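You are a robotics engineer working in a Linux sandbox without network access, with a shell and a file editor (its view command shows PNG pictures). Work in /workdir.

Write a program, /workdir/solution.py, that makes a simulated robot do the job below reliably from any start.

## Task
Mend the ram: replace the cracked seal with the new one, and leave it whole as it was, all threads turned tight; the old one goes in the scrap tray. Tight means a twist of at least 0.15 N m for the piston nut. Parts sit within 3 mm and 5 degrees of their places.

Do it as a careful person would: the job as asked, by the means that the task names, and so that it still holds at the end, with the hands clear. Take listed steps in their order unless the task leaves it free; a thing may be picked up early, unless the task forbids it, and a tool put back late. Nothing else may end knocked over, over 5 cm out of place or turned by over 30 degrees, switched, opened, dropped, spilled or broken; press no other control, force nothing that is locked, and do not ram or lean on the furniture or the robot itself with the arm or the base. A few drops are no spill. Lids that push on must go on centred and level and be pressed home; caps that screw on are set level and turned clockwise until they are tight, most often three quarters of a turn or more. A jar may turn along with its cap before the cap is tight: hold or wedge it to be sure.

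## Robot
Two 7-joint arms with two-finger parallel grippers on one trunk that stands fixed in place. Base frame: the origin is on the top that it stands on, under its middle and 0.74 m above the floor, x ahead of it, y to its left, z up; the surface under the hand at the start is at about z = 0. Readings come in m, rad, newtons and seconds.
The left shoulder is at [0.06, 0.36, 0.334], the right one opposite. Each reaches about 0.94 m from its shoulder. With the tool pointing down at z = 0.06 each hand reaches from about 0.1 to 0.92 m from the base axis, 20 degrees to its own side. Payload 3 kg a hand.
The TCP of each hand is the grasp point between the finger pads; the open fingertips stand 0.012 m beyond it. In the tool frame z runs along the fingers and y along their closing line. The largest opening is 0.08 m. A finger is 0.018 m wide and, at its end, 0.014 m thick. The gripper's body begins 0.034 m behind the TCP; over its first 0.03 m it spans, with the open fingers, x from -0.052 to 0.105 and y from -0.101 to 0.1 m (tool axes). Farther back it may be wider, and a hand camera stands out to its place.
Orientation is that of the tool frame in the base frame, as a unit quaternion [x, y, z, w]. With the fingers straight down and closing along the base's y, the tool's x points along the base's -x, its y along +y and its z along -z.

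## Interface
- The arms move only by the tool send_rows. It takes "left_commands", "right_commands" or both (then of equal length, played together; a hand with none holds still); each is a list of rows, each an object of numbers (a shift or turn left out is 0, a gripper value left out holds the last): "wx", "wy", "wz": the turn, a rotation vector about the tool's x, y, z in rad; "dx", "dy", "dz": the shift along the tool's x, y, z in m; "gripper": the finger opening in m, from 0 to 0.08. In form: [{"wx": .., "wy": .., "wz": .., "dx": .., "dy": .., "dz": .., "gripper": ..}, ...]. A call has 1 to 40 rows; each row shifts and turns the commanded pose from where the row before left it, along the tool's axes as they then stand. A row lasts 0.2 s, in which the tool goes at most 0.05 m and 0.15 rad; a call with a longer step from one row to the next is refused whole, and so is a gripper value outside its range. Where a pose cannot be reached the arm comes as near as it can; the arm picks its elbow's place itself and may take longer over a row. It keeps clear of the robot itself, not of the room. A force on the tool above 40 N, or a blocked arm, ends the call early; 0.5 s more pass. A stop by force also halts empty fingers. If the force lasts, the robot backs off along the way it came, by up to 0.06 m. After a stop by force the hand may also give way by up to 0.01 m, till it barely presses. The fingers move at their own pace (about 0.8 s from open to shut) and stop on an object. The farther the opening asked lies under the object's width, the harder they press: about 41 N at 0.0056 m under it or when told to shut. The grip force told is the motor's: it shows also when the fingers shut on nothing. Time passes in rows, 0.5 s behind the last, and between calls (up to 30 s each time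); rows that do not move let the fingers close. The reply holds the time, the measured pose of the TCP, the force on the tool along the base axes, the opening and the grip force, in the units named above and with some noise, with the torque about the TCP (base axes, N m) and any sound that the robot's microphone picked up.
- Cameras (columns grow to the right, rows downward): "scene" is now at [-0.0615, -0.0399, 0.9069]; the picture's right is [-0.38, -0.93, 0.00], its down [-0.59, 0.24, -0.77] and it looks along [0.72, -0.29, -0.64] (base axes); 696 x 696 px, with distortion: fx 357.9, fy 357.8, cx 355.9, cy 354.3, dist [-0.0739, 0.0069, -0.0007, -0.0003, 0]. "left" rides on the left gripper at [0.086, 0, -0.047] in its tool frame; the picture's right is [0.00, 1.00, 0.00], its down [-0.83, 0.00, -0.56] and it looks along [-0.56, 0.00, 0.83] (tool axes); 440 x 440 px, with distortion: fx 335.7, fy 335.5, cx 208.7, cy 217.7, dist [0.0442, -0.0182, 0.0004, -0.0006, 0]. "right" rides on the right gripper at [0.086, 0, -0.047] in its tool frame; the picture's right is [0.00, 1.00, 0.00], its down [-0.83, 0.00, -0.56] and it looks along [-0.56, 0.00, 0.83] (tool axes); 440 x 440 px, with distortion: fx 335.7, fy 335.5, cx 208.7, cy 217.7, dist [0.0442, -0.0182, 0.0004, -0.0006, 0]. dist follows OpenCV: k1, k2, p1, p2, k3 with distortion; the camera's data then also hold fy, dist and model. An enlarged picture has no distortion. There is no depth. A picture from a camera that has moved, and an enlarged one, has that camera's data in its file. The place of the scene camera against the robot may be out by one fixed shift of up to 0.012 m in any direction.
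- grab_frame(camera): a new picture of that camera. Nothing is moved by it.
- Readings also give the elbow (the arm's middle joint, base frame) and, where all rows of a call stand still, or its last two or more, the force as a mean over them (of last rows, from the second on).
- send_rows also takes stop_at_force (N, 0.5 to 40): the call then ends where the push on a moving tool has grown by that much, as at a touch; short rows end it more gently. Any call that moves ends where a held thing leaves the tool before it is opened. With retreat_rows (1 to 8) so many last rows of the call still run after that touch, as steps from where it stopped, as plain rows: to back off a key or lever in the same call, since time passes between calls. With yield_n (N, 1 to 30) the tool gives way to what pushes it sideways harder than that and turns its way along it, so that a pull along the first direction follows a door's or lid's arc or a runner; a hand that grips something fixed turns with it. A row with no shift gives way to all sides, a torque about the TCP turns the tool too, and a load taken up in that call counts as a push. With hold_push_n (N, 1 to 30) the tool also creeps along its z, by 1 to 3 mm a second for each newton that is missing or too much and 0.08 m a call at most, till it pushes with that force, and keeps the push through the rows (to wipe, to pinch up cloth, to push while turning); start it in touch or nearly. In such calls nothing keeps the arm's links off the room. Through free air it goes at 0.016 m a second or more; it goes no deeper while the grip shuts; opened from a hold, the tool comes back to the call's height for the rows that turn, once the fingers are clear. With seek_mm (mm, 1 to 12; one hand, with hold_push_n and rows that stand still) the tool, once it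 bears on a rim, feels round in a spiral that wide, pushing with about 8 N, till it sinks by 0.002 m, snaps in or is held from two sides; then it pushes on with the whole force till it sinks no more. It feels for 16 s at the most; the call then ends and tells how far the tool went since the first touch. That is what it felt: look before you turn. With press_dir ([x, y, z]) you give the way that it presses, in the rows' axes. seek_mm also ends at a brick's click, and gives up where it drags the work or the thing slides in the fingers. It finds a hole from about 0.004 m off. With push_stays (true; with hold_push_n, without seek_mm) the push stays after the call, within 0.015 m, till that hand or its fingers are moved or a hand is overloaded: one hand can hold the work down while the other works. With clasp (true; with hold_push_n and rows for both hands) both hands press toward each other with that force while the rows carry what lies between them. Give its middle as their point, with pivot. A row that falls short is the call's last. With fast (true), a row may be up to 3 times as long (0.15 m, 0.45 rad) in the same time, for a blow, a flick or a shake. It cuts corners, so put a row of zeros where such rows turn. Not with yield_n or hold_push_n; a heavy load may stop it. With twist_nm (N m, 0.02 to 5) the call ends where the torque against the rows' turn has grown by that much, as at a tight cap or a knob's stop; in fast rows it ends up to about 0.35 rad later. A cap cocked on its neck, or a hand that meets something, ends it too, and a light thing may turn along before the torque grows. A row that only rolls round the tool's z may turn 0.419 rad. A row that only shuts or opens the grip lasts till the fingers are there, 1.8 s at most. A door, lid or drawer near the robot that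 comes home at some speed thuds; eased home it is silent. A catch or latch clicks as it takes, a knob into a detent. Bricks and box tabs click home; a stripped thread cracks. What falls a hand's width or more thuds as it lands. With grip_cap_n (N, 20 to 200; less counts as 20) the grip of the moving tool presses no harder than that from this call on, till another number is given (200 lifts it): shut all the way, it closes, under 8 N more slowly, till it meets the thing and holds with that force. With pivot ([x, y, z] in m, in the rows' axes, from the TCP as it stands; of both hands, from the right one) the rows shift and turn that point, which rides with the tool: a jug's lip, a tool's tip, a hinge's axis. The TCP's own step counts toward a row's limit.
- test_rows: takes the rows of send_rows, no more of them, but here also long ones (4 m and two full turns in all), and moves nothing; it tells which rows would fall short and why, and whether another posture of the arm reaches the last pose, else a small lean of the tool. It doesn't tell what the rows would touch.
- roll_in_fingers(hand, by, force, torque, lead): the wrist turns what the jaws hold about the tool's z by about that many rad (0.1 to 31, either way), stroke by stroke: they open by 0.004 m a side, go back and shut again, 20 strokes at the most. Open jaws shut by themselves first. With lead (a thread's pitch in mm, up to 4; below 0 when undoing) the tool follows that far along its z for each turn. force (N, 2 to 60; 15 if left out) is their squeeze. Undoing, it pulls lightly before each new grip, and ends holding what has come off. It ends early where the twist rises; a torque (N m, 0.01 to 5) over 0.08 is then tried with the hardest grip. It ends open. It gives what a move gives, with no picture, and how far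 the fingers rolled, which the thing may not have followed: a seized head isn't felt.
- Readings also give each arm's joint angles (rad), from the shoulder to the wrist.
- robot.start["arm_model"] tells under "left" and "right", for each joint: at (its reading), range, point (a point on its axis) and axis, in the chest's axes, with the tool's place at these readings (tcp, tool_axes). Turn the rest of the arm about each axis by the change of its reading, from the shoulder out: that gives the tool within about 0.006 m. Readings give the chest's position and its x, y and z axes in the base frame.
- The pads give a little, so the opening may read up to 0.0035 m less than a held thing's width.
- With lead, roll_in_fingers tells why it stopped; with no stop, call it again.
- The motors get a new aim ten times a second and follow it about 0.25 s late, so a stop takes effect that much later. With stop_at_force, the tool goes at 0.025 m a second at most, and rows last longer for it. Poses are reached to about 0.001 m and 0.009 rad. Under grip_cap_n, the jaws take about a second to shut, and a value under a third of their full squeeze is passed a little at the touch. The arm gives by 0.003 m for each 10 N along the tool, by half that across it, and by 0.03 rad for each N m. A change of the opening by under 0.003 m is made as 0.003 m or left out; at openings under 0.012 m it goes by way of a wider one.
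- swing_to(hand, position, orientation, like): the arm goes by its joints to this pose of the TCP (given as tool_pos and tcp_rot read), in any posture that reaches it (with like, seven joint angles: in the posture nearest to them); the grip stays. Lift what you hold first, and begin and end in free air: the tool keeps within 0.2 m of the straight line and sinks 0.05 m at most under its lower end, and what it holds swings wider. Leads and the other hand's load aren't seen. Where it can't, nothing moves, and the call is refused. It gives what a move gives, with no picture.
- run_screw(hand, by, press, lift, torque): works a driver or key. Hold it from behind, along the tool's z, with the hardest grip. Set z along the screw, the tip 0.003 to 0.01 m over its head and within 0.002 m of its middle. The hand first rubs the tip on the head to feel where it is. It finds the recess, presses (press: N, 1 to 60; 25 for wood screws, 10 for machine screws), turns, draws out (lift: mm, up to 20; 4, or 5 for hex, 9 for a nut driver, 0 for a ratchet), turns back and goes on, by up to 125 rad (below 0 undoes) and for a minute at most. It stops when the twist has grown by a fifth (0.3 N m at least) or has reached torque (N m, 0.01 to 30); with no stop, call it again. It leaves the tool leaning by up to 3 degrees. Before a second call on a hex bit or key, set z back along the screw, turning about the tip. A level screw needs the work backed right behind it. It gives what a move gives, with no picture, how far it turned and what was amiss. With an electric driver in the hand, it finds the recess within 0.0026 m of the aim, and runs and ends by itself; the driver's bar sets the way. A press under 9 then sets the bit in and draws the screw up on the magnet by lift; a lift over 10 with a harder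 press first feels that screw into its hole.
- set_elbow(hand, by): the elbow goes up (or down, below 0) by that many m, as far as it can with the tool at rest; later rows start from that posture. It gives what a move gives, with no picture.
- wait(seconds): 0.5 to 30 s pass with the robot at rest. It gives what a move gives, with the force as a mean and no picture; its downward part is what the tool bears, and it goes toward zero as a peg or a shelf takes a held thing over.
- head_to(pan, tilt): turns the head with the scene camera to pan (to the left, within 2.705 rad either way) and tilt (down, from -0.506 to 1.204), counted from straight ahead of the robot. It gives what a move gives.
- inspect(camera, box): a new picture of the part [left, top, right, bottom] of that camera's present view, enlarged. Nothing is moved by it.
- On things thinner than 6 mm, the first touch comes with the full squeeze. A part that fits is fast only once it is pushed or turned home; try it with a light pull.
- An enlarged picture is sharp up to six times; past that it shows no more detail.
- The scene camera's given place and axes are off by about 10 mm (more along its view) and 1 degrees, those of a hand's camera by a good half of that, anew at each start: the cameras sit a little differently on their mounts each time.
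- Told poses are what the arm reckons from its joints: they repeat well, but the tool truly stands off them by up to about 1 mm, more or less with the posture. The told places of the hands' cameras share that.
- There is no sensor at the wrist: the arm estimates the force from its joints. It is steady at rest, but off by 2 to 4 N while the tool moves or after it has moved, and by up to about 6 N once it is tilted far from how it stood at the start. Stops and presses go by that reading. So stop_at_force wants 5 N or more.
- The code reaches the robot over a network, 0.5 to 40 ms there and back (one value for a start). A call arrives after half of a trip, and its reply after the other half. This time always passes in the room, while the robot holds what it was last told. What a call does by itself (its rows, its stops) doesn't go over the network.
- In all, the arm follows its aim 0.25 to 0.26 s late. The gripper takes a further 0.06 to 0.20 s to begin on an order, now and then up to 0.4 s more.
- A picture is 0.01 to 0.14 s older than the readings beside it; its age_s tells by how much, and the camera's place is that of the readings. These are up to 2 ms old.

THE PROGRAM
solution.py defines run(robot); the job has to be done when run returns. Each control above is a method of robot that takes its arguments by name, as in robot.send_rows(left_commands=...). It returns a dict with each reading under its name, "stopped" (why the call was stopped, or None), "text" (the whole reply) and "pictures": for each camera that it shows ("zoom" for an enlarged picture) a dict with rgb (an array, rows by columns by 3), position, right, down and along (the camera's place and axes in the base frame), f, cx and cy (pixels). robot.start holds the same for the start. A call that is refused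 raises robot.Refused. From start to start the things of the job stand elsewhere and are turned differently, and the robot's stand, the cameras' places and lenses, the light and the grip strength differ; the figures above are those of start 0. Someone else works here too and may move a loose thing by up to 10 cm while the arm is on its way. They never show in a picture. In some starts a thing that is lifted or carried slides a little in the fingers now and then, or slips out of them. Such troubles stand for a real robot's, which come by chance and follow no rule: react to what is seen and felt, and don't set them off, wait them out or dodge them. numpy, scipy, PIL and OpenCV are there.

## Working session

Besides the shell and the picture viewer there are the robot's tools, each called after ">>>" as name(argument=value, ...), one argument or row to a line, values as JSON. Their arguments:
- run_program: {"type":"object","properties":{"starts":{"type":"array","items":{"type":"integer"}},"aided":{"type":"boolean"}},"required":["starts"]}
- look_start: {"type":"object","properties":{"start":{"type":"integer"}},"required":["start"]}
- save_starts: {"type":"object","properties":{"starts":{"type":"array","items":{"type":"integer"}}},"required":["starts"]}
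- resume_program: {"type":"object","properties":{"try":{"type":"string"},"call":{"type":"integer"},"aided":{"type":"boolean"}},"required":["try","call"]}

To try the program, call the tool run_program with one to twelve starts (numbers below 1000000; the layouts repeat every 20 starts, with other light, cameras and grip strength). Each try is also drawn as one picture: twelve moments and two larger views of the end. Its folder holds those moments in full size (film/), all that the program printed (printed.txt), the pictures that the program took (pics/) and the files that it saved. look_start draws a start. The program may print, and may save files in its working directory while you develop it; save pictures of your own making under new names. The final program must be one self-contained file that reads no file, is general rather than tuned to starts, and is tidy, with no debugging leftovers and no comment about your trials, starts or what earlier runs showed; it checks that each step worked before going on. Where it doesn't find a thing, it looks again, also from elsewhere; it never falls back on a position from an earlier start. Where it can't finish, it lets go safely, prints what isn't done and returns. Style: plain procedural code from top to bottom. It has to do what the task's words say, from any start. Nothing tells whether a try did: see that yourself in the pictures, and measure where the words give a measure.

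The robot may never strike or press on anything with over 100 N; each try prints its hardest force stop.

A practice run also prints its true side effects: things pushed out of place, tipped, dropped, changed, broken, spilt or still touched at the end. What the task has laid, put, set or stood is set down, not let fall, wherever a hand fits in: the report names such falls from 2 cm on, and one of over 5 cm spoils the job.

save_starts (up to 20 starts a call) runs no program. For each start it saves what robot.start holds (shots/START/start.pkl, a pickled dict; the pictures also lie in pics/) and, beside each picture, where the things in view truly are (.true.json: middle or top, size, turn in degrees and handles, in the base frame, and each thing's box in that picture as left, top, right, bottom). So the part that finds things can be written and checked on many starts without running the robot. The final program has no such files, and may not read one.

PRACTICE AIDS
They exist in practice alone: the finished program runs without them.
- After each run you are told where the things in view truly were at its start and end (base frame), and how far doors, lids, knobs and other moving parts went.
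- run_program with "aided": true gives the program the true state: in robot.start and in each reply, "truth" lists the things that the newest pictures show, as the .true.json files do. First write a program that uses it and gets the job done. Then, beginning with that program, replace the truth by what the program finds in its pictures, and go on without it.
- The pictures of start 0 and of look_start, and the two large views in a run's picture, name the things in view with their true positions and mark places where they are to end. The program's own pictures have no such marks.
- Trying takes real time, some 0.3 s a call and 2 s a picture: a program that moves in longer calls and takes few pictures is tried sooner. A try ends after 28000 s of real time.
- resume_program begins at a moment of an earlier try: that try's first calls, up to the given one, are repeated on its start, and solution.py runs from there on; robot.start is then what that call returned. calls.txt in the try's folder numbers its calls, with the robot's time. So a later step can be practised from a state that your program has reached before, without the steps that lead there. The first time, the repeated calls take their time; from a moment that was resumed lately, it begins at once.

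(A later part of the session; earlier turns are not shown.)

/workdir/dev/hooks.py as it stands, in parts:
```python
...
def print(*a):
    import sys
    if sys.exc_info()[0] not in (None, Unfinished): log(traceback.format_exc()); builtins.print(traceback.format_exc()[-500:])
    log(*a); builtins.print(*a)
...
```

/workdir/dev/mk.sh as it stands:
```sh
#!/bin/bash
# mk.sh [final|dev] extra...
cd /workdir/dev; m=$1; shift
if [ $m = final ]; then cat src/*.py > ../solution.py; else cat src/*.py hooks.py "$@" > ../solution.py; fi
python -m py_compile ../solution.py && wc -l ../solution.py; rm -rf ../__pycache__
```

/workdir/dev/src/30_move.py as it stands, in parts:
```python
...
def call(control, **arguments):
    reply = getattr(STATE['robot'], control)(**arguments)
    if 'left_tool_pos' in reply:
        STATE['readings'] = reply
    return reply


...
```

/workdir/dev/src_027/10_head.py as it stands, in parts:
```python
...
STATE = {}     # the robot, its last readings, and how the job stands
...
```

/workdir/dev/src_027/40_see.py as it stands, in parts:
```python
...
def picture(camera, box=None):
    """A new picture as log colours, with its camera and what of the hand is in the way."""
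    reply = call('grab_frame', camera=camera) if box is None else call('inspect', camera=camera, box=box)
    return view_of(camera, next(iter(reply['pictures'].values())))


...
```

View /workdir/v/a.png

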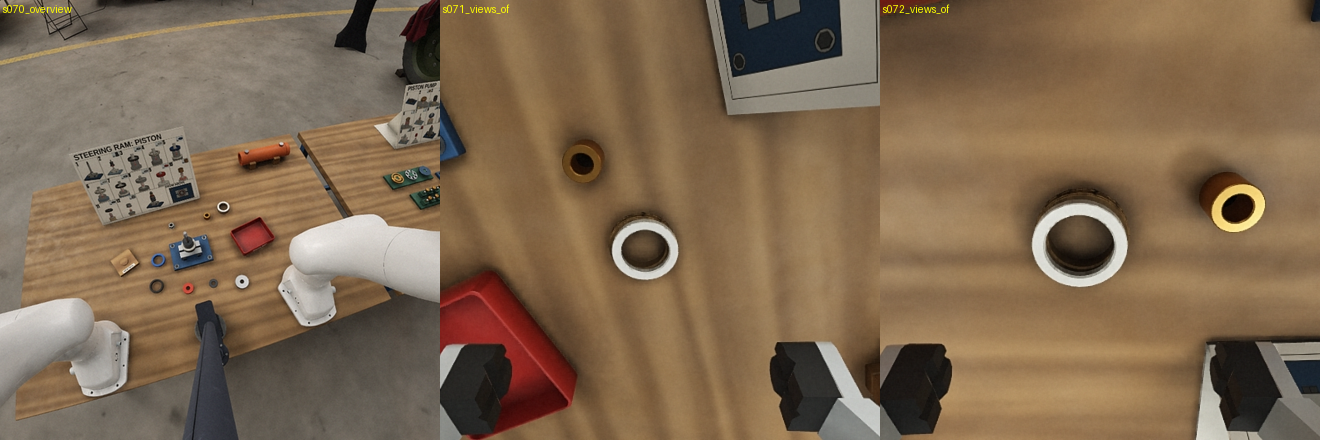

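```bash
cd /workdir && sed -n 152,186p runs/027_start2/log.txt | sed -e 's/  */ /g' | cut -c1-260; echo; grep -h 'close_on.*tilt[1-4][0-9])' runs/02[5-7]_start*/log.txt | grep '0\.1[01][0-9]* *\] tilt' | sed -e 's/  */ /g; s/\[[ 0-9.]*\] //' | awk '{print}' | cut -c1-170
```

```text
[ 713.9] DROP over rod backing ring [-0.0059 0.0062 0. ] TRUE [0.285, 0.005, 0.105] y-97.0 t28
[ 713.9] recover backing ring [0.285 0.0035 0.197 ] @375
[ 723.3] swing left ([0.1152 0.8478 0.4066] tilt174) -> True p[0.116 0.8475 0.4063] op0.0796 F[0.1, -0.7, 0.3] 4s
[ 735.1] find_askew backing ring -> ([0.2841 0.0045 0.1055] tilt27) TRUE [0.285, 0.005, 0.105] y-97.0 t28 13s
[ 735.1] recover -> None TRUE [0.285, 0.005, 0.105] y-97.0 t28 15s
[ 735.1] shift backing ring @388
[ 735.1] pick backing ring (<right c1.1 az-44 l39 [0.2801 0.0088 0.1173]> <right c1.1 az-53 l39 [0.2802 0.0088 0.1173]> ..578) @388
[ 748.5] first_reached (<right c1.1 az-44 l39 [0.2801 0.0088 0.1173]> <right c1.1 az-53 l39 [0.2802 0.0088 0.1173]> ..578) -> <right c1.1 az-44 l39 [0.2801 0.0088 0.1173]> 8s
[ 759.1] close_on right backing ring ([0.2841 0.0046 0.1055] tilt27) -> False TRUE [0.287, 0.001, 0.105] y-112.0 t24 p[0.2779 0.0118 0.1206] op0.0653 F[0.7, 0.5, -1.1] 12s
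[ 761.2] recover backing ring [0.2841 0.0046 0.1055] @402
[ 770.9] find_askew backing ring -> ([0.2863 0.0007 0.1044] tilt22) TRUE [0.287, 0.001, 0.105] y-112.0 t24 6s
[ 770.9] recover -> None TRUE [0.287, 0.001, 0.105] y-112.0 t24 8s
[ 770.9] pick -> None TRUE [0.287, 0.001, 0.105] y-112.0 t24 31s
[ 770.9] shift -> None TRUE [0.287, 0.001, 0.105] y-112.0 t24 42s
[ 770.9] shift backing ring @412
[ 770.9] pick backing ring (<right c1.4 az-39 l46 [0.2817 0.004 0.1175]> <right c1.4 az-30 l46 [0.2817 0.0039 0.1175]> ..588) @412
[ 784.5] first_reached (<right c1.4 az-39 l46 [0.2817 0.004 0.1175]> <right c1.4 az-30 l46 [0.2817 0.0039 0.1175]> ..588) -> <right c1.4 az-39 l46 [0.2817 0.004 0.1175]> 8s
[ 796.5] close_on right backing ring ([0.2861 0.0009 0.1042] tilt22) -> False TRUE [0.288, -0.003, 0.105] y-63.0 t23 p[0.276 0.0175 0.1269] op0.0649 F[1.1, 0.9, -1.7] 23s
[ 798.4] recover backing ring [0.2861 0.0009 0.1042] @422
[ 807.3] find_askew backing ring -> ([ 0.2876 -0.0031 0.1054] tilt21) TRUE [0.288, -0.003, 0.105] y-63.0 t23 6s
[ 807.3] recover -> None TRUE [0.288, -0.003, 0.105] y-63.0 t23 7s
[ 807.3] pick -> None TRUE [0.288, -0.003, 0.105] y-63.0 t23 41s
[ 807.3] shift -> None TRUE [0.288, -0.003, 0.105] y-63.0 t23 51s
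[ 807.3] shift backing ring @432
[ 807.3] pick backing ring (<left c1.7 az54 l45 [ 0.2842 -0.0076 0.1185]> <left c2.0 az54 l57 [ 0.2837 -0.0083 0.1185]> ..658) @432
[ 821.9] swing right ([ 0.1153 -0.8477 0.4067] tilt174) -> True p[ 0.116 -0.8471 0.4068] op0.0801 F[-1.0, 0.4, -0.5] 9s
[ 830.5] first_reached (<left c1.7 az54 l45 [ 0.2842 -0.0076 0.1185]> <left c2.0 az54 l57 [ 0.2837 -0.0083 0.1185]> ..658) -> <left c1.7 az54 l45 [ 0.2842 -0.0076 0.1185]> 14s
[ 845.3] close_on left backing ring ([ 0.2878 -0.0032 0.1052] tilt21) -> False TRUE [0.288, 0.001, 0.103] y-79.0 t20 p[ 0.2862 -0.0144 0.1237] op0.0651 F[-1.6, -1.8, -1.1] 25s
[ 847.2] recover backing ring [ 0.2878 -0.0032 0.1052] @448
[ 855.7] swing left ([0.1152 0.8478 0.4066] tilt174) -> True p[0.1161 0.8471 0.4066] op0.0801 F[0.8, -0.4, -0.6] 4s
[ 867.5] find_askew backing ring -> ([ 0.2876 -0.0001 0.1052] tilt20) TRUE [0.288, 0.001, 0.103] y-79.0 t20 13s
[ 867.5] recover -> None TRUE [0.288, 0.001, 0.103] y-79.0 t20 15s
[ 867.5] pick -> None TRUE [0.288, 0.001, 0.103] y-79.0 t20 56s
[ 867.5] shift -> None TRUE [0.288, 0.001, 0.103] y-79.0 t20 73s
[ 867.5] strip -> None TRUE [0.288, 0.001, 0.103] y-79.0 t20 208s

close_on left backing ring ([ 0.2859 -0.2055 0.1042] tilt19) -> True TRUE [0.285, -0.205, 0.105] y-87.0 t26 p[ 0.2809 -0.2061 0.118 ] op0.0484 F[-1.3, -1.7, 0.9] 6s
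close_on right guide ring ([ 0.5473 -0.0519 0.1062] tilt22) -> True TRUE [0.547, -0.051, 0.107] y-15.0 t22 p[ 0.546 -0.0472 0.118 ] op0.0484 F[1.2, 0.0, 0.5] 6s
close_on right cracked seal ([ 0.5541 -0.0568 0.1058] tilt25) -> True TRUE [0.554, -0.056, 0.107] y-10.0 t28 p[ 0.5585 -0.0527 0.1169] op0.0502 F[-1.0, -1.3, 1.4] 5s
close_on left cracked seal ([ 0.2791 -0.1507 0.1003] tilt22) -> True TRUE [0.279, -0.153, 0.106] y-46.0 t37 p[ 0.2816 -0.1565 0.1123] op0.05 F[-5.2, -2.6, 1.6] 4s
close_on right new seal ([0.2898 0.1043 0.1059] tilt27) -> True TRUE [0.29, 0.103, 0.105] y25.0 t28 p[0.2904 0.1107 0.1168] op0.0496 F[-1.9, 1.0, -1.1] 6s
close_on right new seal ([0.2902 0.1043 0.1052] tilt24) -> True TRUE [0.29, 0.103, 0.106] y20.0 t25 p[0.2908 0.1105 0.1167] op0.0498 F[-0.5, 3.0, -1.0] 5s
close_on left guide ring ([ 0.5444 -0.0668 0.1067] tilt17) -> True TRUE [0.544, -0.066, 0.107] y0.0 t20 p[ 0.5414 -0.0713 0.1197] op0.0489 F[1.4, -0.8, 2.0] 6s
close_on right cracked seal ([ 0.5552 -0.0646 0.1077] tilt26) -> True TRUE [0.555, -0.064, 0.107] y1.0 t25 p[ 0.5609 -0.0676 0.1193] op0.0496 F[0.0, -0.4, -0.5] 6s
close_on right cracked seal ([ 0.5487 -0.0554 0.1063] tilt34) -> True TRUE [0.549, -0.055, 0.106] y72.0 t37 p[ 0.5483 -0.0492 0.1157] op0.0498 F[-2.7, 1.2, 2.4] 6s
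close_on right backing ring ([ 0.2981 -0.0017 0.1056] tilt29) -> True TRUE [0.298, -0.002, 0.105] y-94.0 t29 p[ 0.3057 -0.0033 0.118 ] op0.0483 F[-3.0, 0.1, 2.7] 6s
close_on right cracked seal ([ 0.295 -0.0006 0.1053] tilt37) -> True TRUE [0.295, 0.0, 0.105] y-155.0 t38 p[ 0.3034 -0.0008 0.1154] op0.0496 F[-0.8, 0.0, 1.2] 5s
close_on left backing ring ([ 0.2873 -0.2016 0.1066] tilt24) -> True TRUE [0.29, -0.199, 0.102] y-92.0 t10 p[ 0.2801 -0.2049 0.1219] op0.041 F[0.7, -0.3, 0.9] 16s
close_on left new seal ([ 0.2936 -0.199 0.1077] tilt25) -> True TRUE [0.293, -0.199, 0.108] y57.0 t27 p[ 0.2995 -0.1977 0.1194] op0.0497 F[-3.5, -0.7, 0.3] 5s
close_on left backing ring ([ 0.2843 -0.2016 0.1057] tilt27) -> True TRUE [0.287, -0.202, 0.105] y-87.0 t25 p[ 0.276 -0.2023 0.1178] op0.0483 F[2.1, 0.2, -0.3] 6s
close_on left cracked seal ([ 0.2817 -0.2179 0.1108] tilt29) -> True TRUE [0.276, -0.21, 0.108] y-9.0 t20 p[ 0.2908 -0.224 0.1296] op0.0139 F[4.0, -16.9, 14.0] 8s
close_on right cracked seal ([ 0.2765 -0.2111 0.109 ] tilt17) -> True TRUE [0.276, -0.21, 0.108] y-8.0 t20 p[ 0.2767 -0.2048 0.1214] op0.0493 F[0.4, -1.6, -0.6] 5s
close_on left new seal ([ 0.2814 -0.219 0.108 ] tilt28) -> True TRUE [0.281, -0.219, 0.108] y44.0 t30 p[ 0.288 -0.2185 0.1179] op0.0499 F[-0.9, -0.4, 0.5] 6s
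close_on left guide ring ([ 0.3003 -0.2027 0.1072] tilt21) -> True TRUE [0.299, -0.202, 0.107] y-92.0 t21 p[ 0.305 -0.2028 0.1201] op0.0487 F[0.0, 1.0, 2.4] 4s
close_on left cracked seal ([ 0.293 -0.1964 0.1096] tilt26) -> True TRUE [0.292, -0.197, 0.109] y-93.0 t25 p[ 0.296 -0.1911 0.1218] op0.0494 F[-2.0, -1.8, 1.8] 5s
close_on left backing ring ([ 0.2866 -0.2056 0.1049] tilt21) -> True TRUE [0.286, -0.205, 0.105] y-88.0 t27 p[ 0.2809 -0.2066 0.1184] op0.0485 F[-0.6, 0.7, 4.0] 6s
close_on left backing ring ([ 0.2865 -0.2067 0.1047] tilt24) -> True TRUE [0.286, -0.205, 0.105] y-86.0 t28 p[ 0.2842 -0.2121 0.1181] op0.0487 F[-1.5, 1.0, 2.4] 4s
close_on left guide ring ([ 0.2961 -0.2011 0.1068] tilt15) -> True TRUE [0.294, -0.199, 0.108] y128.0 t166 p[ 0.3002 -0.2019 0.1197] op0.0487 F[-2.2, 1.2, 1.3] 7s
close_on right backing ring ([ 0.5488 -0.0521 0.1035] tilt22) -> True TRUE [0.558, -0.058, 0.105] y-35.0 t30 p[ 0.5397 -0.0429 0.1215] op0.0162 F[-0.7, 3.0, 0.7] 10s
close_on left backing ring ([ 0.557 -0.0574 0.1059] tilt29) -> True TRUE [0.558, -0.057, 0.105] y-26.0 t29 p[ 0.5635 -0.0554 0.1171] op0.049 F[0.2, -1.8, 0.6] 7s
close_on right new seal ([ 0.5478 -0.0618 0.1041] tilt23) -> True TRUE [0.547, -0.063, 0.106] y-46.0 t32 p[ 0.5441 -0.0669 0.1157] op0.0496 F[-1.7, -7.4, 1.7] 29s
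close_on right new seal ([ 0.5522 -0.0603 0.1058] tilt23) -> True TRUE [0.554, -0.061, 0.107] y-42.0 t31 p[ 0.5581 -0.0626 0.1175] op0.0499 F[0.6, -3.6, 1.4] 31s
close_on right guide ring ([ 0.2871 -0.1899 0.1055] tilt19) -> True TRUE [0.288, -0.192, 0.107] y-88.0 t20 p[ 0.2855 -0.1828 0.1176] op0.0479 F[-0.3, 0.0, -0.7] 7s
close_on right new seal ([ 0.2919 -0.2016 0.1076] tilt28) -> True TRUE [0.292, -0.203, 0.106] y86.0 t26 p[ 0.2946 -0.209 0.1175] op0.0493 F[-4.3, -2.6, 0.0] 28s
close_on left backing ring ([ 0.2818 -0.199 0.1056] tilt29) -> True TRUE [0.283, -0.2, 0.106] y-87.0 t31 p[ 0.273 -0.1989 0.1169] op0.049 F[-1.6, 0.3, -0.4] 5s
close_on right cracked seal ([ 0.2907 -0.2027 0.1069] tilt11) -> True TRUE [0.29, -0.201, 0.107] y-92.0 t12 p[ 0.2937 -0.2072 0.1196] op0.0494 F[3.7, 1.2, -0.6] 21s
close_on left new seal ([ 0.2853 -0.2024 0.1054] tilt20) -> True TRUE [0.285, -0.203, 0.106] y147.0 t33 p[ 0.2838 -0.1976 0.1202] op0.0359 F[3.9, 11.2, 8.4] 37s
close_on left new seal ([ 0.2855 -0.2067 0.1054] tilt14) -> True TRUE [0.284, -0.206, 0.107] y156.0 t24 p[ 0.2816 -0.2061 0.1179] op0.0502 F[-2.4, -3.0, 1.8] 21s
close_on left backing ring ([ 0.2764 -0.1495 0.1041] tilt16) -> True TRUE [0.276, -0.149, 0.104] y-73.0 t16 p[ 0.2752 -0.1559 0.1183] op0.0484 F[-3.1, 1.1, 3.2] 9s
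close_on left backing ring ([ 0.2771 -0.1495 0.1053] tilt15) -> True TRUE [0.275, -0.149, 0.104] y-72.0 t15 p[ 0.2847 -0.1556 0.1225] op0.0281 F[15.3, -0.5, 7.7] 22s
close_on left backing ring ([ 0.2766 -0.1494 0.1051] tilt13) -> True TRUE [0.274, -0.15, 0.104] y-72.0 t19 p[ 0.2789 -0.1555 0.1188] op0.0409 F[2.2, 1.4, 2.3] 28s
close_on left cracked seal ([ 0.2795 -0.1489 0.1043] tilt23) -> True TRUE [0.28, -0.149, 0.105] y-33.0 t33 p[ 0.2858 -0.1489 0.1162] op0.0499 F[-0.6, 1.2, 0.5] 25s
close_on left new seal ([ 0.2733 -0.1477 0.1075] tilt25) -> True TRUE [0.273, -0.147, 0.106] y-148.0 t28 p[ 0.2683 -0.1458 0.119 ] op0.0499 F[-2.9, -0.9, -0.2] 24s
close_on right guide ring ([ 0.2851 -0.1461 0.1074] tilt21) -> True TRUE [0.284, -0.146, 0.107] y-178.0 t159 p[ 0.2914 -0.1441 0.1205] op0.0478 F[-2.7, -3.0, -0.4] 7s
close_on right backing ring ([ 0.2783 -0.1489 0.1053] tilt21) -> True TRUE [0.277, -0.149, 0.104] y-47.0 t21 p[ 0.2858 -0.1488 0.1166] op0.0492 F[-2.1, -1.5, -0.5] 7s
close_on left cracked seal ([ 0.2818 -0.1452 0.1088] tilt36) -> True TRUE [0.281, -0.146, 0.11] y-59.0 t36 p[ 0.2891 -0.1427 0.1193] op0.0496 F[-1.4, -0.3, -3.7] 31s
close_on left backing ring ([ 0.2776 -0.1493 0.105 ] tilt16) -> True TRUE [0.276, -0.15, 0.103] y-108.0 t18 p[ 0.2783 -0.1545 0.1189] op0.0484 F[-4.2, -0.4, -0.4] 7s
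close_on right guide ring ([ 0.2801 -0.1481 0.1064] tilt10) -> True TRUE [0.279, -0.148, 0.108] y-108.0 t13 p[ 0.285 -0.1445 0.1193] op0.0488 F[-2.1, -1.7, 1.5] 8s
close_on left guide ring ([ 0.2697 -0.1493 0.1075] tilt18) -> True TRUE [0.269, -0.149, 0.108] y-50.0 t18 p[ 0.2648 -0.1498 0.1207] op0.0484 F[1.0, -1.1, 0.9] 9s
close_on left cracked seal ([ 0.2808 -0.1492 0.1085] tilt31) -> True TRUE [0.28, -0.149, 0.108] y-52.0 t30 p[ 0.2879 -0.1505 0.12 ] op0.0493 F[-3.4, -0.8, 3.0] 20s
close_on left new seal ([ 0.2732 -0.1495 0.1045] tilt29) -> True TRUE [0.272, -0.15, 0.106] y-35.0 t35 p[ 0.2658 -0.1523 0.1158] op0.0498 F[-1.4, -4.3, -0.2] 22s
close_on left new seal ([ 0.2761 -0.1436 0.1053] tilt35) -> True TRUE [0.275, -0.144, 0.105] y-29.0 t33 p[ 0.2741 -0.1382 0.115 ] op0.0498 F[1.7, 2.0, 3.8] 33s
close_on left guide ring ([ 0.2681 -0.1451 0.1057] tilt21) -> True TRUE [0.267, -0.145, 0.107] y-71.0 t22 p[ 0.2625 -0.1437 0.1182] op0.0482 F[2.6, 0.0, 0.5] 7s
close_on right guide ring ([0.2807 0.1029 0.1068] tilt21) -> True TRUE [0.29, 0.1, 0.102] y-90.0 t0 p[0.2754 0.1035 0.1191] op0.0488 F[-2.0, 2.2, 0.5] 4s
close_on right backing ring ([0.2966 0.0967 0.1054] tilt29) -> True TRUE [0.29, 0.1, 0.095] y-90.0 t0 p[0.3031 0.0921 0.1174] op0.0484 F[-0.9, -0.3, 1.3] 5s
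close_on left new seal ([0.2903 0.1028 0.1071] tilt22) -> True TRUE [0.36, -0.031, 0.005] y27.0 t0 p[0.2946 0.1084 0.1191] op0.0498 F[3.4, 0.5, 1.0] 31s
close_on right new seal ([0.2907 0.1006 0.1094] tilt12) -> True TRUE [0.36, -0.031, 0.005] y27.0 t0 p[0.2964 0.0999 0.1207] op0.0498 F[0.2, 0.5, -1.0] 28s
close_on left guide ring ([ 0.2758 -0.2273 0.1079] tilt18) -> True TRUE [0.276, -0.219, 0.102] y-45.0 t0 p[ 0.2752 -0.2319 0.1207] op0.0486 F[2.2, -1.6, 0.3] 6s
close_on left backing ring ([ 0.2779 -0.2177 0.1052] tilt21) -> True TRUE [0.276, -0.219, 0.095] y-45.0 t0 p[ 0.2824 -0.2145 0.1186] op0.0485 F[-0.4, -1.1, -0.4] 6s
close_on left new seal ([ 0.2778 -0.2223 0.1081] tilt31) -> True TRUE [0.278, -0.223, 0.107] y-93.0 t152 p[ 0.2828 -0.2186 0.1206] op0.0492 F[-0.7, 0.3, -0.2] 29s
close_on left new seal ([ 0.2737 -0.2168 0.1085] tilt21) -> True TRUE [0.272, -0.217, 0.108] y-94.0 t160 p[ 0.2685 -0.2142 0.1201] op0.0498 F[-2.9, -1.2, 1.7] 33s
close_on left backing ring ([ 0.2829 -0.2136 0.1057] tilt28) -> True TRUE [0.282, -0.214, 0.105] y-2.0 t29 p[ 0.2878 -0.2097 0.1175] op0.0485 F[0.7, -0.4, 0.8] 5s
close_on left guide ring ([ 0.2925 -0.2054 0.1076] tilt13) -> True TRUE [0.292, -0.205, 0.108] y-95.0 t16 p[ 0.2943 -0.21 0.1202] op0.048 F[-1.4, -0.4, 1.4] 6s
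close_on right backing ring ([ 0.2912 -0.1984 0.104 ] tilt18) -> True TRUE [0.291, -0.199, 0.104] y-83.0 t20 p[ 0.2928 -0.1908 0.117 ] op0.0493 F[-1.3, 0.0, -1.1] 9s
close_on left cracked seal ([ 0.2879 -0.197 0.1086] tilt20) -> True TRUE [0.287, -0.197, 0.107] y-96.0 t21 p[ 0.2833 -0.1944 0.1214] op0.0493 F[-0.9, -3.6, -2.5] 28s
close_on left new seal ([ 0.2892 -0.1967 0.104 ] tilt23) -> True TRUE [0.287, -0.196, 0.106] y-164.0 t34 p[ 0.2841 -0.1925 0.116 ] op0.0496 F[-3.1, -2.0, -0.7] 15s
close_on right new seal ([ 0.29 -0.2034 0.1079] tilt20) -> True TRUE [0.289, -0.203, 0.108] y-170.0 t22 p[ 0.2898 -0.21 0.1189] op0.0502 F[-3.4, -0.5, 2.3] 29s
close_on left guide ring ([ 0.296 -0.1953 0.108 ] tilt16) -> True TRUE [0.293, -0.196, 0.108] y162.0 t15 p[ 0.3009 -0.1906 0.1199] op0.048 F[-1.2, 0.6, -2.1] 6s
close_on right backing ring ([ 0.5495 -0.0519 0.1055] tilt29) -> True TRUE [0.55, -0.054, 0.106] y-16.0 t29 p[ 0.5479 -0.045 0.1178] op0.0485 F[0.7, -0.3, 1.1] 8s
close_on right guide ring ([ 0.5583 -0.0593 0.1072] tilt21) -> True TRUE [0.72, 0.0, 0.004] y178.0 t0 p[ 0.563 -0.0591 0.12 ] op0.0488 F[0.7, 0.9, 1.8] 7s
close_on left cracked seal ([ 0.1873 -0.1468 0.1075] tilt27) -> True TRUE [0.188, -0.146, 0.107] y-94.0 t26 p[ 0.1865 -0.1413 0.1181] op0.0499 F[4.3, -0.4, 2.0] 29s
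close_on left new seal ([ 0.188 -0.1467 0.1061] tilt31) -> True TRUE [0.188, -0.146, 0.106] y-142.0 t32 p[ 0.1867 -0.1407 0.116 ] op0.05 F[2.3, 1.2, 2.0] 32s
close_on left guide ring ([ 0.1975 -0.1472 0.107 ] tilt23) -> True TRUE [0.198, -0.147, 0.107] y-73.0 t23 p[ 0.2029 -0.1451 0.1189] op0.0482 F[0.2, 1.2, -0.2] 8s
close_on left new seal ([ 0.2815 -0.1475 0.1059] tilt37) -> True TRUE [0.281, -0.147, 0.105] y-158.0 t35 p[ 0.2872 -0.1443 0.1155] op0.0499 F[-0.6, -0.3, -0.1] 24s
close_on left backing ring ([ 0.2808 -0.1541 0.1059] tilt28) -> False TRUE [0.27, -0.155, 0.105] y-154.0 t29 p[ 0.2891 -0.1597 0.1227] op0.0644 F[-1.4, 0.2, 1.6] 22s
close_on left backing ring ([ 0.2713 -0.155 0.1057] tilt29) -> True TRUE [0.272, -0.154, 0.107] y-147.0 t31 p[ 0.2679 -0.1593 0.1154] op0.049 F[-1.4, -0.6, -0.4] 10s
close_on right backing ring ([ 0.5517 -0.0524 0.1052] tilt29) -> True TRUE [0.552, -0.052, 0.105] y-129.0 t30 p[ 0.5532 -0.0451 0.1177] op0.0493 F[-0.5, -0.6, -0.7] 5s
close_on right backing ring ([ 0.5483 -0.0665 0.1057] tilt24) -> True TRUE [0.549, -0.066, 0.105] y-2.0 t28 p[ 0.5483 -0.0721 0.1182] op0.0486 F[2.0, -1.8, -1.8] 7s
close_on left new seal ([ 0.551 -0.0578 0.1075] tilt25) -> True TRUE [0.552, -0.057, 0.106] y-24.0 t24 p[ 0.5535 -0.0527 0.1189] op0.0501 F[1.0, 0.3, -0.9] 25s
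close_on left guide ring ([ 0.2687 -0.2245 0.1072] tilt21) -> True TRUE [0.268, -0.224, 0.107] y-47.0 t22 p[ 0.2701 -0.2211 0.1204] op0.049 F[-0.7, 0.5, 2.3] 8s
close_on left backing ring ([ 0.2718 -0.2262 0.1057] tilt27) -> True TRUE [0.274, -0.225, 0.105] y-41.0 t27 p[ 0.2669 -0.2256 0.12 ] op0.0485 F[3.4, 4.3, 4.9] 8s
close_on right backing ring ([ 0.2747 -0.2179 0.1043] tilt21) -> True TRUE [0.275, -0.218, 0.104] y-178.0 t20 p[ 0.2753 -0.2118 0.1178] op0.0492 F[-0.4, -0.1, 2.1] 9s
close_on left guide ring ([ 0.2676 -0.2252 0.1075] tilt21) -> True TRUE [0.269, -0.223, 0.107] y-78.0 t20 p[ 0.2631 -0.2244 0.1207] op0.0478 F[1.7, 5.8, 4.9] 4s
close_on left backing ring ([ 0.5457 -0.0639 0.104 ] tilt21) -> True TRUE [0.546, -0.064, 0.105] y16.0 t28 p[ 0.5399 -0.0686 0.1165] op0.0494 F[0.9, 1.0, 0.1] 7s
close_on right guide ring ([ 0.2944 -0.0001 0.1068] tilt15) -> True TRUE [0.292, 0.0, 0.108] y-93.0 t14 p[0.299 0.0006 0.1198] op0.0479 F[-2.3, 2.1, 1.3] 4s
close_on right backing ring ([0.2841 0.0046 0.1055] tilt27) -> False TRUE [0.287, 0.001, 0.105] y-112.0 t24 p[0.2779 0.0118 0.1206] op0.0653 F[0.7, 0.5, -1.1] 12s
close_on right backing ring ([0.2861 0.0009 0.1042] tilt22) -> False TRUE [0.288, -0.003, 0.105] y-63.0 t23 p[0.276 0.0175 0.1269] op0.0649 F[1.1, 0.9, -1.7] 23s
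close_on left backing ring ([ 0.2878 -0.0032 0.1052] tilt21) -> False TRUE [0.288, 0.001, 0.103] y-79.0 t20 p[ 0.2862 -0.0144 0.1237] op0.0651 F[-1.6, -1.8, -1.1] 25s
close_on left new seal ([ 0.2882 -0.2019 0.1077] tilt24) -> True TRUE [0.289, -0.203, 0.107] y67.0 t24 p[ 0.2813 -0.202 0.1188] op0.0498 F[1.4, -1.7, -1.3] 32s
close_on right cracked seal ([ 0.5542 -0.0596 0.1091] tilt21) -> True TRUE [0.554, -0.059, 0.108] y10.0 t23 p[ 0.5598 -0.0578 0.1213] op0.0497 F[-2.1, 1.0, 3.1] 29s
close_on left new seal ([ 0.5483 -0.0631 0.1071] tilt36) -> True TRUE [0.547, -0.063, 0.106] y-180.0 t32 p[ 0.5405 -0.0677 0.116 ] op0.0495 F[2.4, -2.5, -1.1] 31s
close_on right new seal ([ 0.5524 -0.0624 0.1061] tilt25) -> True TRUE [0.552, -0.062, 0.106] y-169.0 t24 p[ 0.5573 -0.0683 0.1164] op0.0498 F[-0.5, 1.1, 1.2] 28s
close_on left backing ring ([ 0.2796 -0.2256 0.1053] tilt27) -> True TRUE [0.278, -0.224, 0.106] y-41.0 t28 p[ 0.2816 -0.2304 0.1167] op0.0493 F[1.3, -3.9, 1.5] 6s
close_on left backing ring ([ 0.2845 -0.2038 0.106 ] tilt29) -> True TRUE [0.282, -0.203, 0.105] y-112.0 t28 p[ 0.2752 -0.2046 0.1181] op0.0487 F[-1.6, 2.1, 4.3] 7s
```

```bash
cd /workdir && ls runs/027_start2 | grep -v pkl; sed -n 413,426p runs/027_start2/calls.txt | cut -c1-300; grep -n "test_rows\|#4[12][0-9]" runs/027_start2/log.txt | head
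```

```text
calls.txt
film
film.png
log.txt
pics
printed.txt
solution.py
413 781.1 s send_rows
414 781.2 s test_rows
415 784.5 s send_rows
416 784.5 s test_rows
417 784.5 s grab_frame
418 785.9 s send_rows
419 788.6 s send_rows
420 794.1 s send_rows
421 796.5 s send_rows
422 798.4 s send_rows
423 799.3 s send_rows
424 800.0 s send_rows
425 800.6 s test_rows
426 802.9 s send_rows
```

```bash
cd /workdir && cat > dev/x_tmp.py <<'E'
def run(robot):
    STATE.update({'robot': robot, 'readings': robot.start})
    builtins.print(robot.start['text'][:600].replace('\n', ' | '))
    r = call('send_rows', right_commands=[{'gripper': 0.0}])
    builtins.print('\n'.join(l for l in r['text'].split('\n') if not l.startswith(('left', 'chest', 'head', 'truth')))[:900])
    picture('right')
E
dev/mk.sh dev x_tmp.py
```

```text
2185 ../solution.py
```

>>> resume_program(
  try="027_start2",
  call=419,
  aided=true,
)

```text
start 2: the program ran to its end; ended at 794 s after 2 calls; force stops 0; side effects: ram backup is still touched; picture: runs/029_start2/film.png
truly, at the start (base frame, m): guide ring middle [0.29, 0.0, 0.072], turned -90.0 degrees; new seal middle [0.294, 0.126, 0.005], turned 64.0 degrees; backing ring middle [0.29, 0.0, 0.095], turned -90.0 degrees; guide ring middle [0.29, 0.0, 0.102], turned -90.0 degrees; piston plate middle [0.29, 0.0, 0.112], turned -90.0 degrees; buffer ring middle [0.29, 0.0, 0.121], turned -90.0 degrees; cushion sleeve middle [0.29, 0.0, 0.135], turned -90.0 degrees; thick washer middle [0.29, 0.0, 0.148], turned -90.0 degrees; piston nut middle [0.29, 0.0, 0.157], turned -90.0 degrees; cracked seal middle [0.29, 0.0, 0.087], turned -90.0 degrees; ram scrap top [0.282, -0.245, 0.004], turned -78.0 degrees; leaflet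 middle [0.615, 0.118, 0.133], turned -88.0 degrees
truly, at the end (base frame, m): piston body middle [0.29, 0.0, 0.083], turned -75.0 degrees; new seal middle [0.294, 0.126, 0.005], turned 64.0 degrees; backing ring middle [0.285, -0.002, 0.106], turned -95.0 degrees; guide ring middle [0.198, 0.149, 0.004], turned -72.0 degrees; piston plate middle [0.124, -0.15, 0.005], turned -31.0 degrees; buffer ring middle [0.157, 0.041, 0.005], turned -27.0 degrees; cushion sleeve middle [0.425, -0.099, 0.01], turned -134.0 degrees; thick washer middle [0.15, -0.05, 0.003], turned -120.0 degrees; piston nut middle [0.425, 0.05, 0.007], turned -89.0 degrees; cracked seal middle [0.29, 0.0, 0.087], turned -75.0 degrees; ram scrap top [0.282, -0.245, 0.004], turned -78.0 degrees; seal block middle [0.321, 0.25, 0.008], turned -66.0 degrees; scrap tray middle [0.282, -0.245, 0.016], turned -78.0 degrees; leaflet middle [0.615, 0.118, 0.133], turned -88.0 degrees
time: 788.6 | left_tool_pos: [0.1152, 0.8473, 0.4063] | left_tcp_rot: [-0.62, 0.783, -0.043, -0.028] | left_contact_force: [0.6, -0.1, 0.0] | left_wrist_torque: [0.1, 0.24, 0.17] | left_opening: 0.0796 | left_grasp_force: 0.0 | left_joint angles: [0.003, -0.614, -1.199, 2.004, -0.511, 1.501, 0.311] | left_elbow: [-0.097, 0.437, 0.6103] | right_tool_pos: [0.2813, 0.0042, 0.1175] | right_tcp_rot: [0.868, -0.306, 0.372, 0.117] | right_contact_force: [0.2, 2.0, 0.3] | right_wrist_torque: [-0.16, -0.19, -0.08] | right_opening: 0.0649 | right_grasp_force: 0.0 | right_joint angles: [0.906, 0.264, 0.37, 2.416, -0.976, 1.107, -0.44
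time: 794.1
right_tool_pos: [0.2787, 0.014, 0.1236]
right_tcp_rot: [0.871, -0.305, 0.372, 0.098]
right_contact_force: [0.2, 20.8, 10.8]
right_mean force: [0.54, 18.79, 9.34]
right_wrist_torque: [0.53, -0.31, 0.19]
right_opening: 0.0219
right_grasp_force: 41.0
right_joint angles: [0.911, 0.248, 0.375, 2.416, -0.988, 1.087, -0.429]
right_elbow: [0.1292, -0.2221, 0.6219]
right joints allow a turn about the tool's z of: [2.443, -3.142]
```

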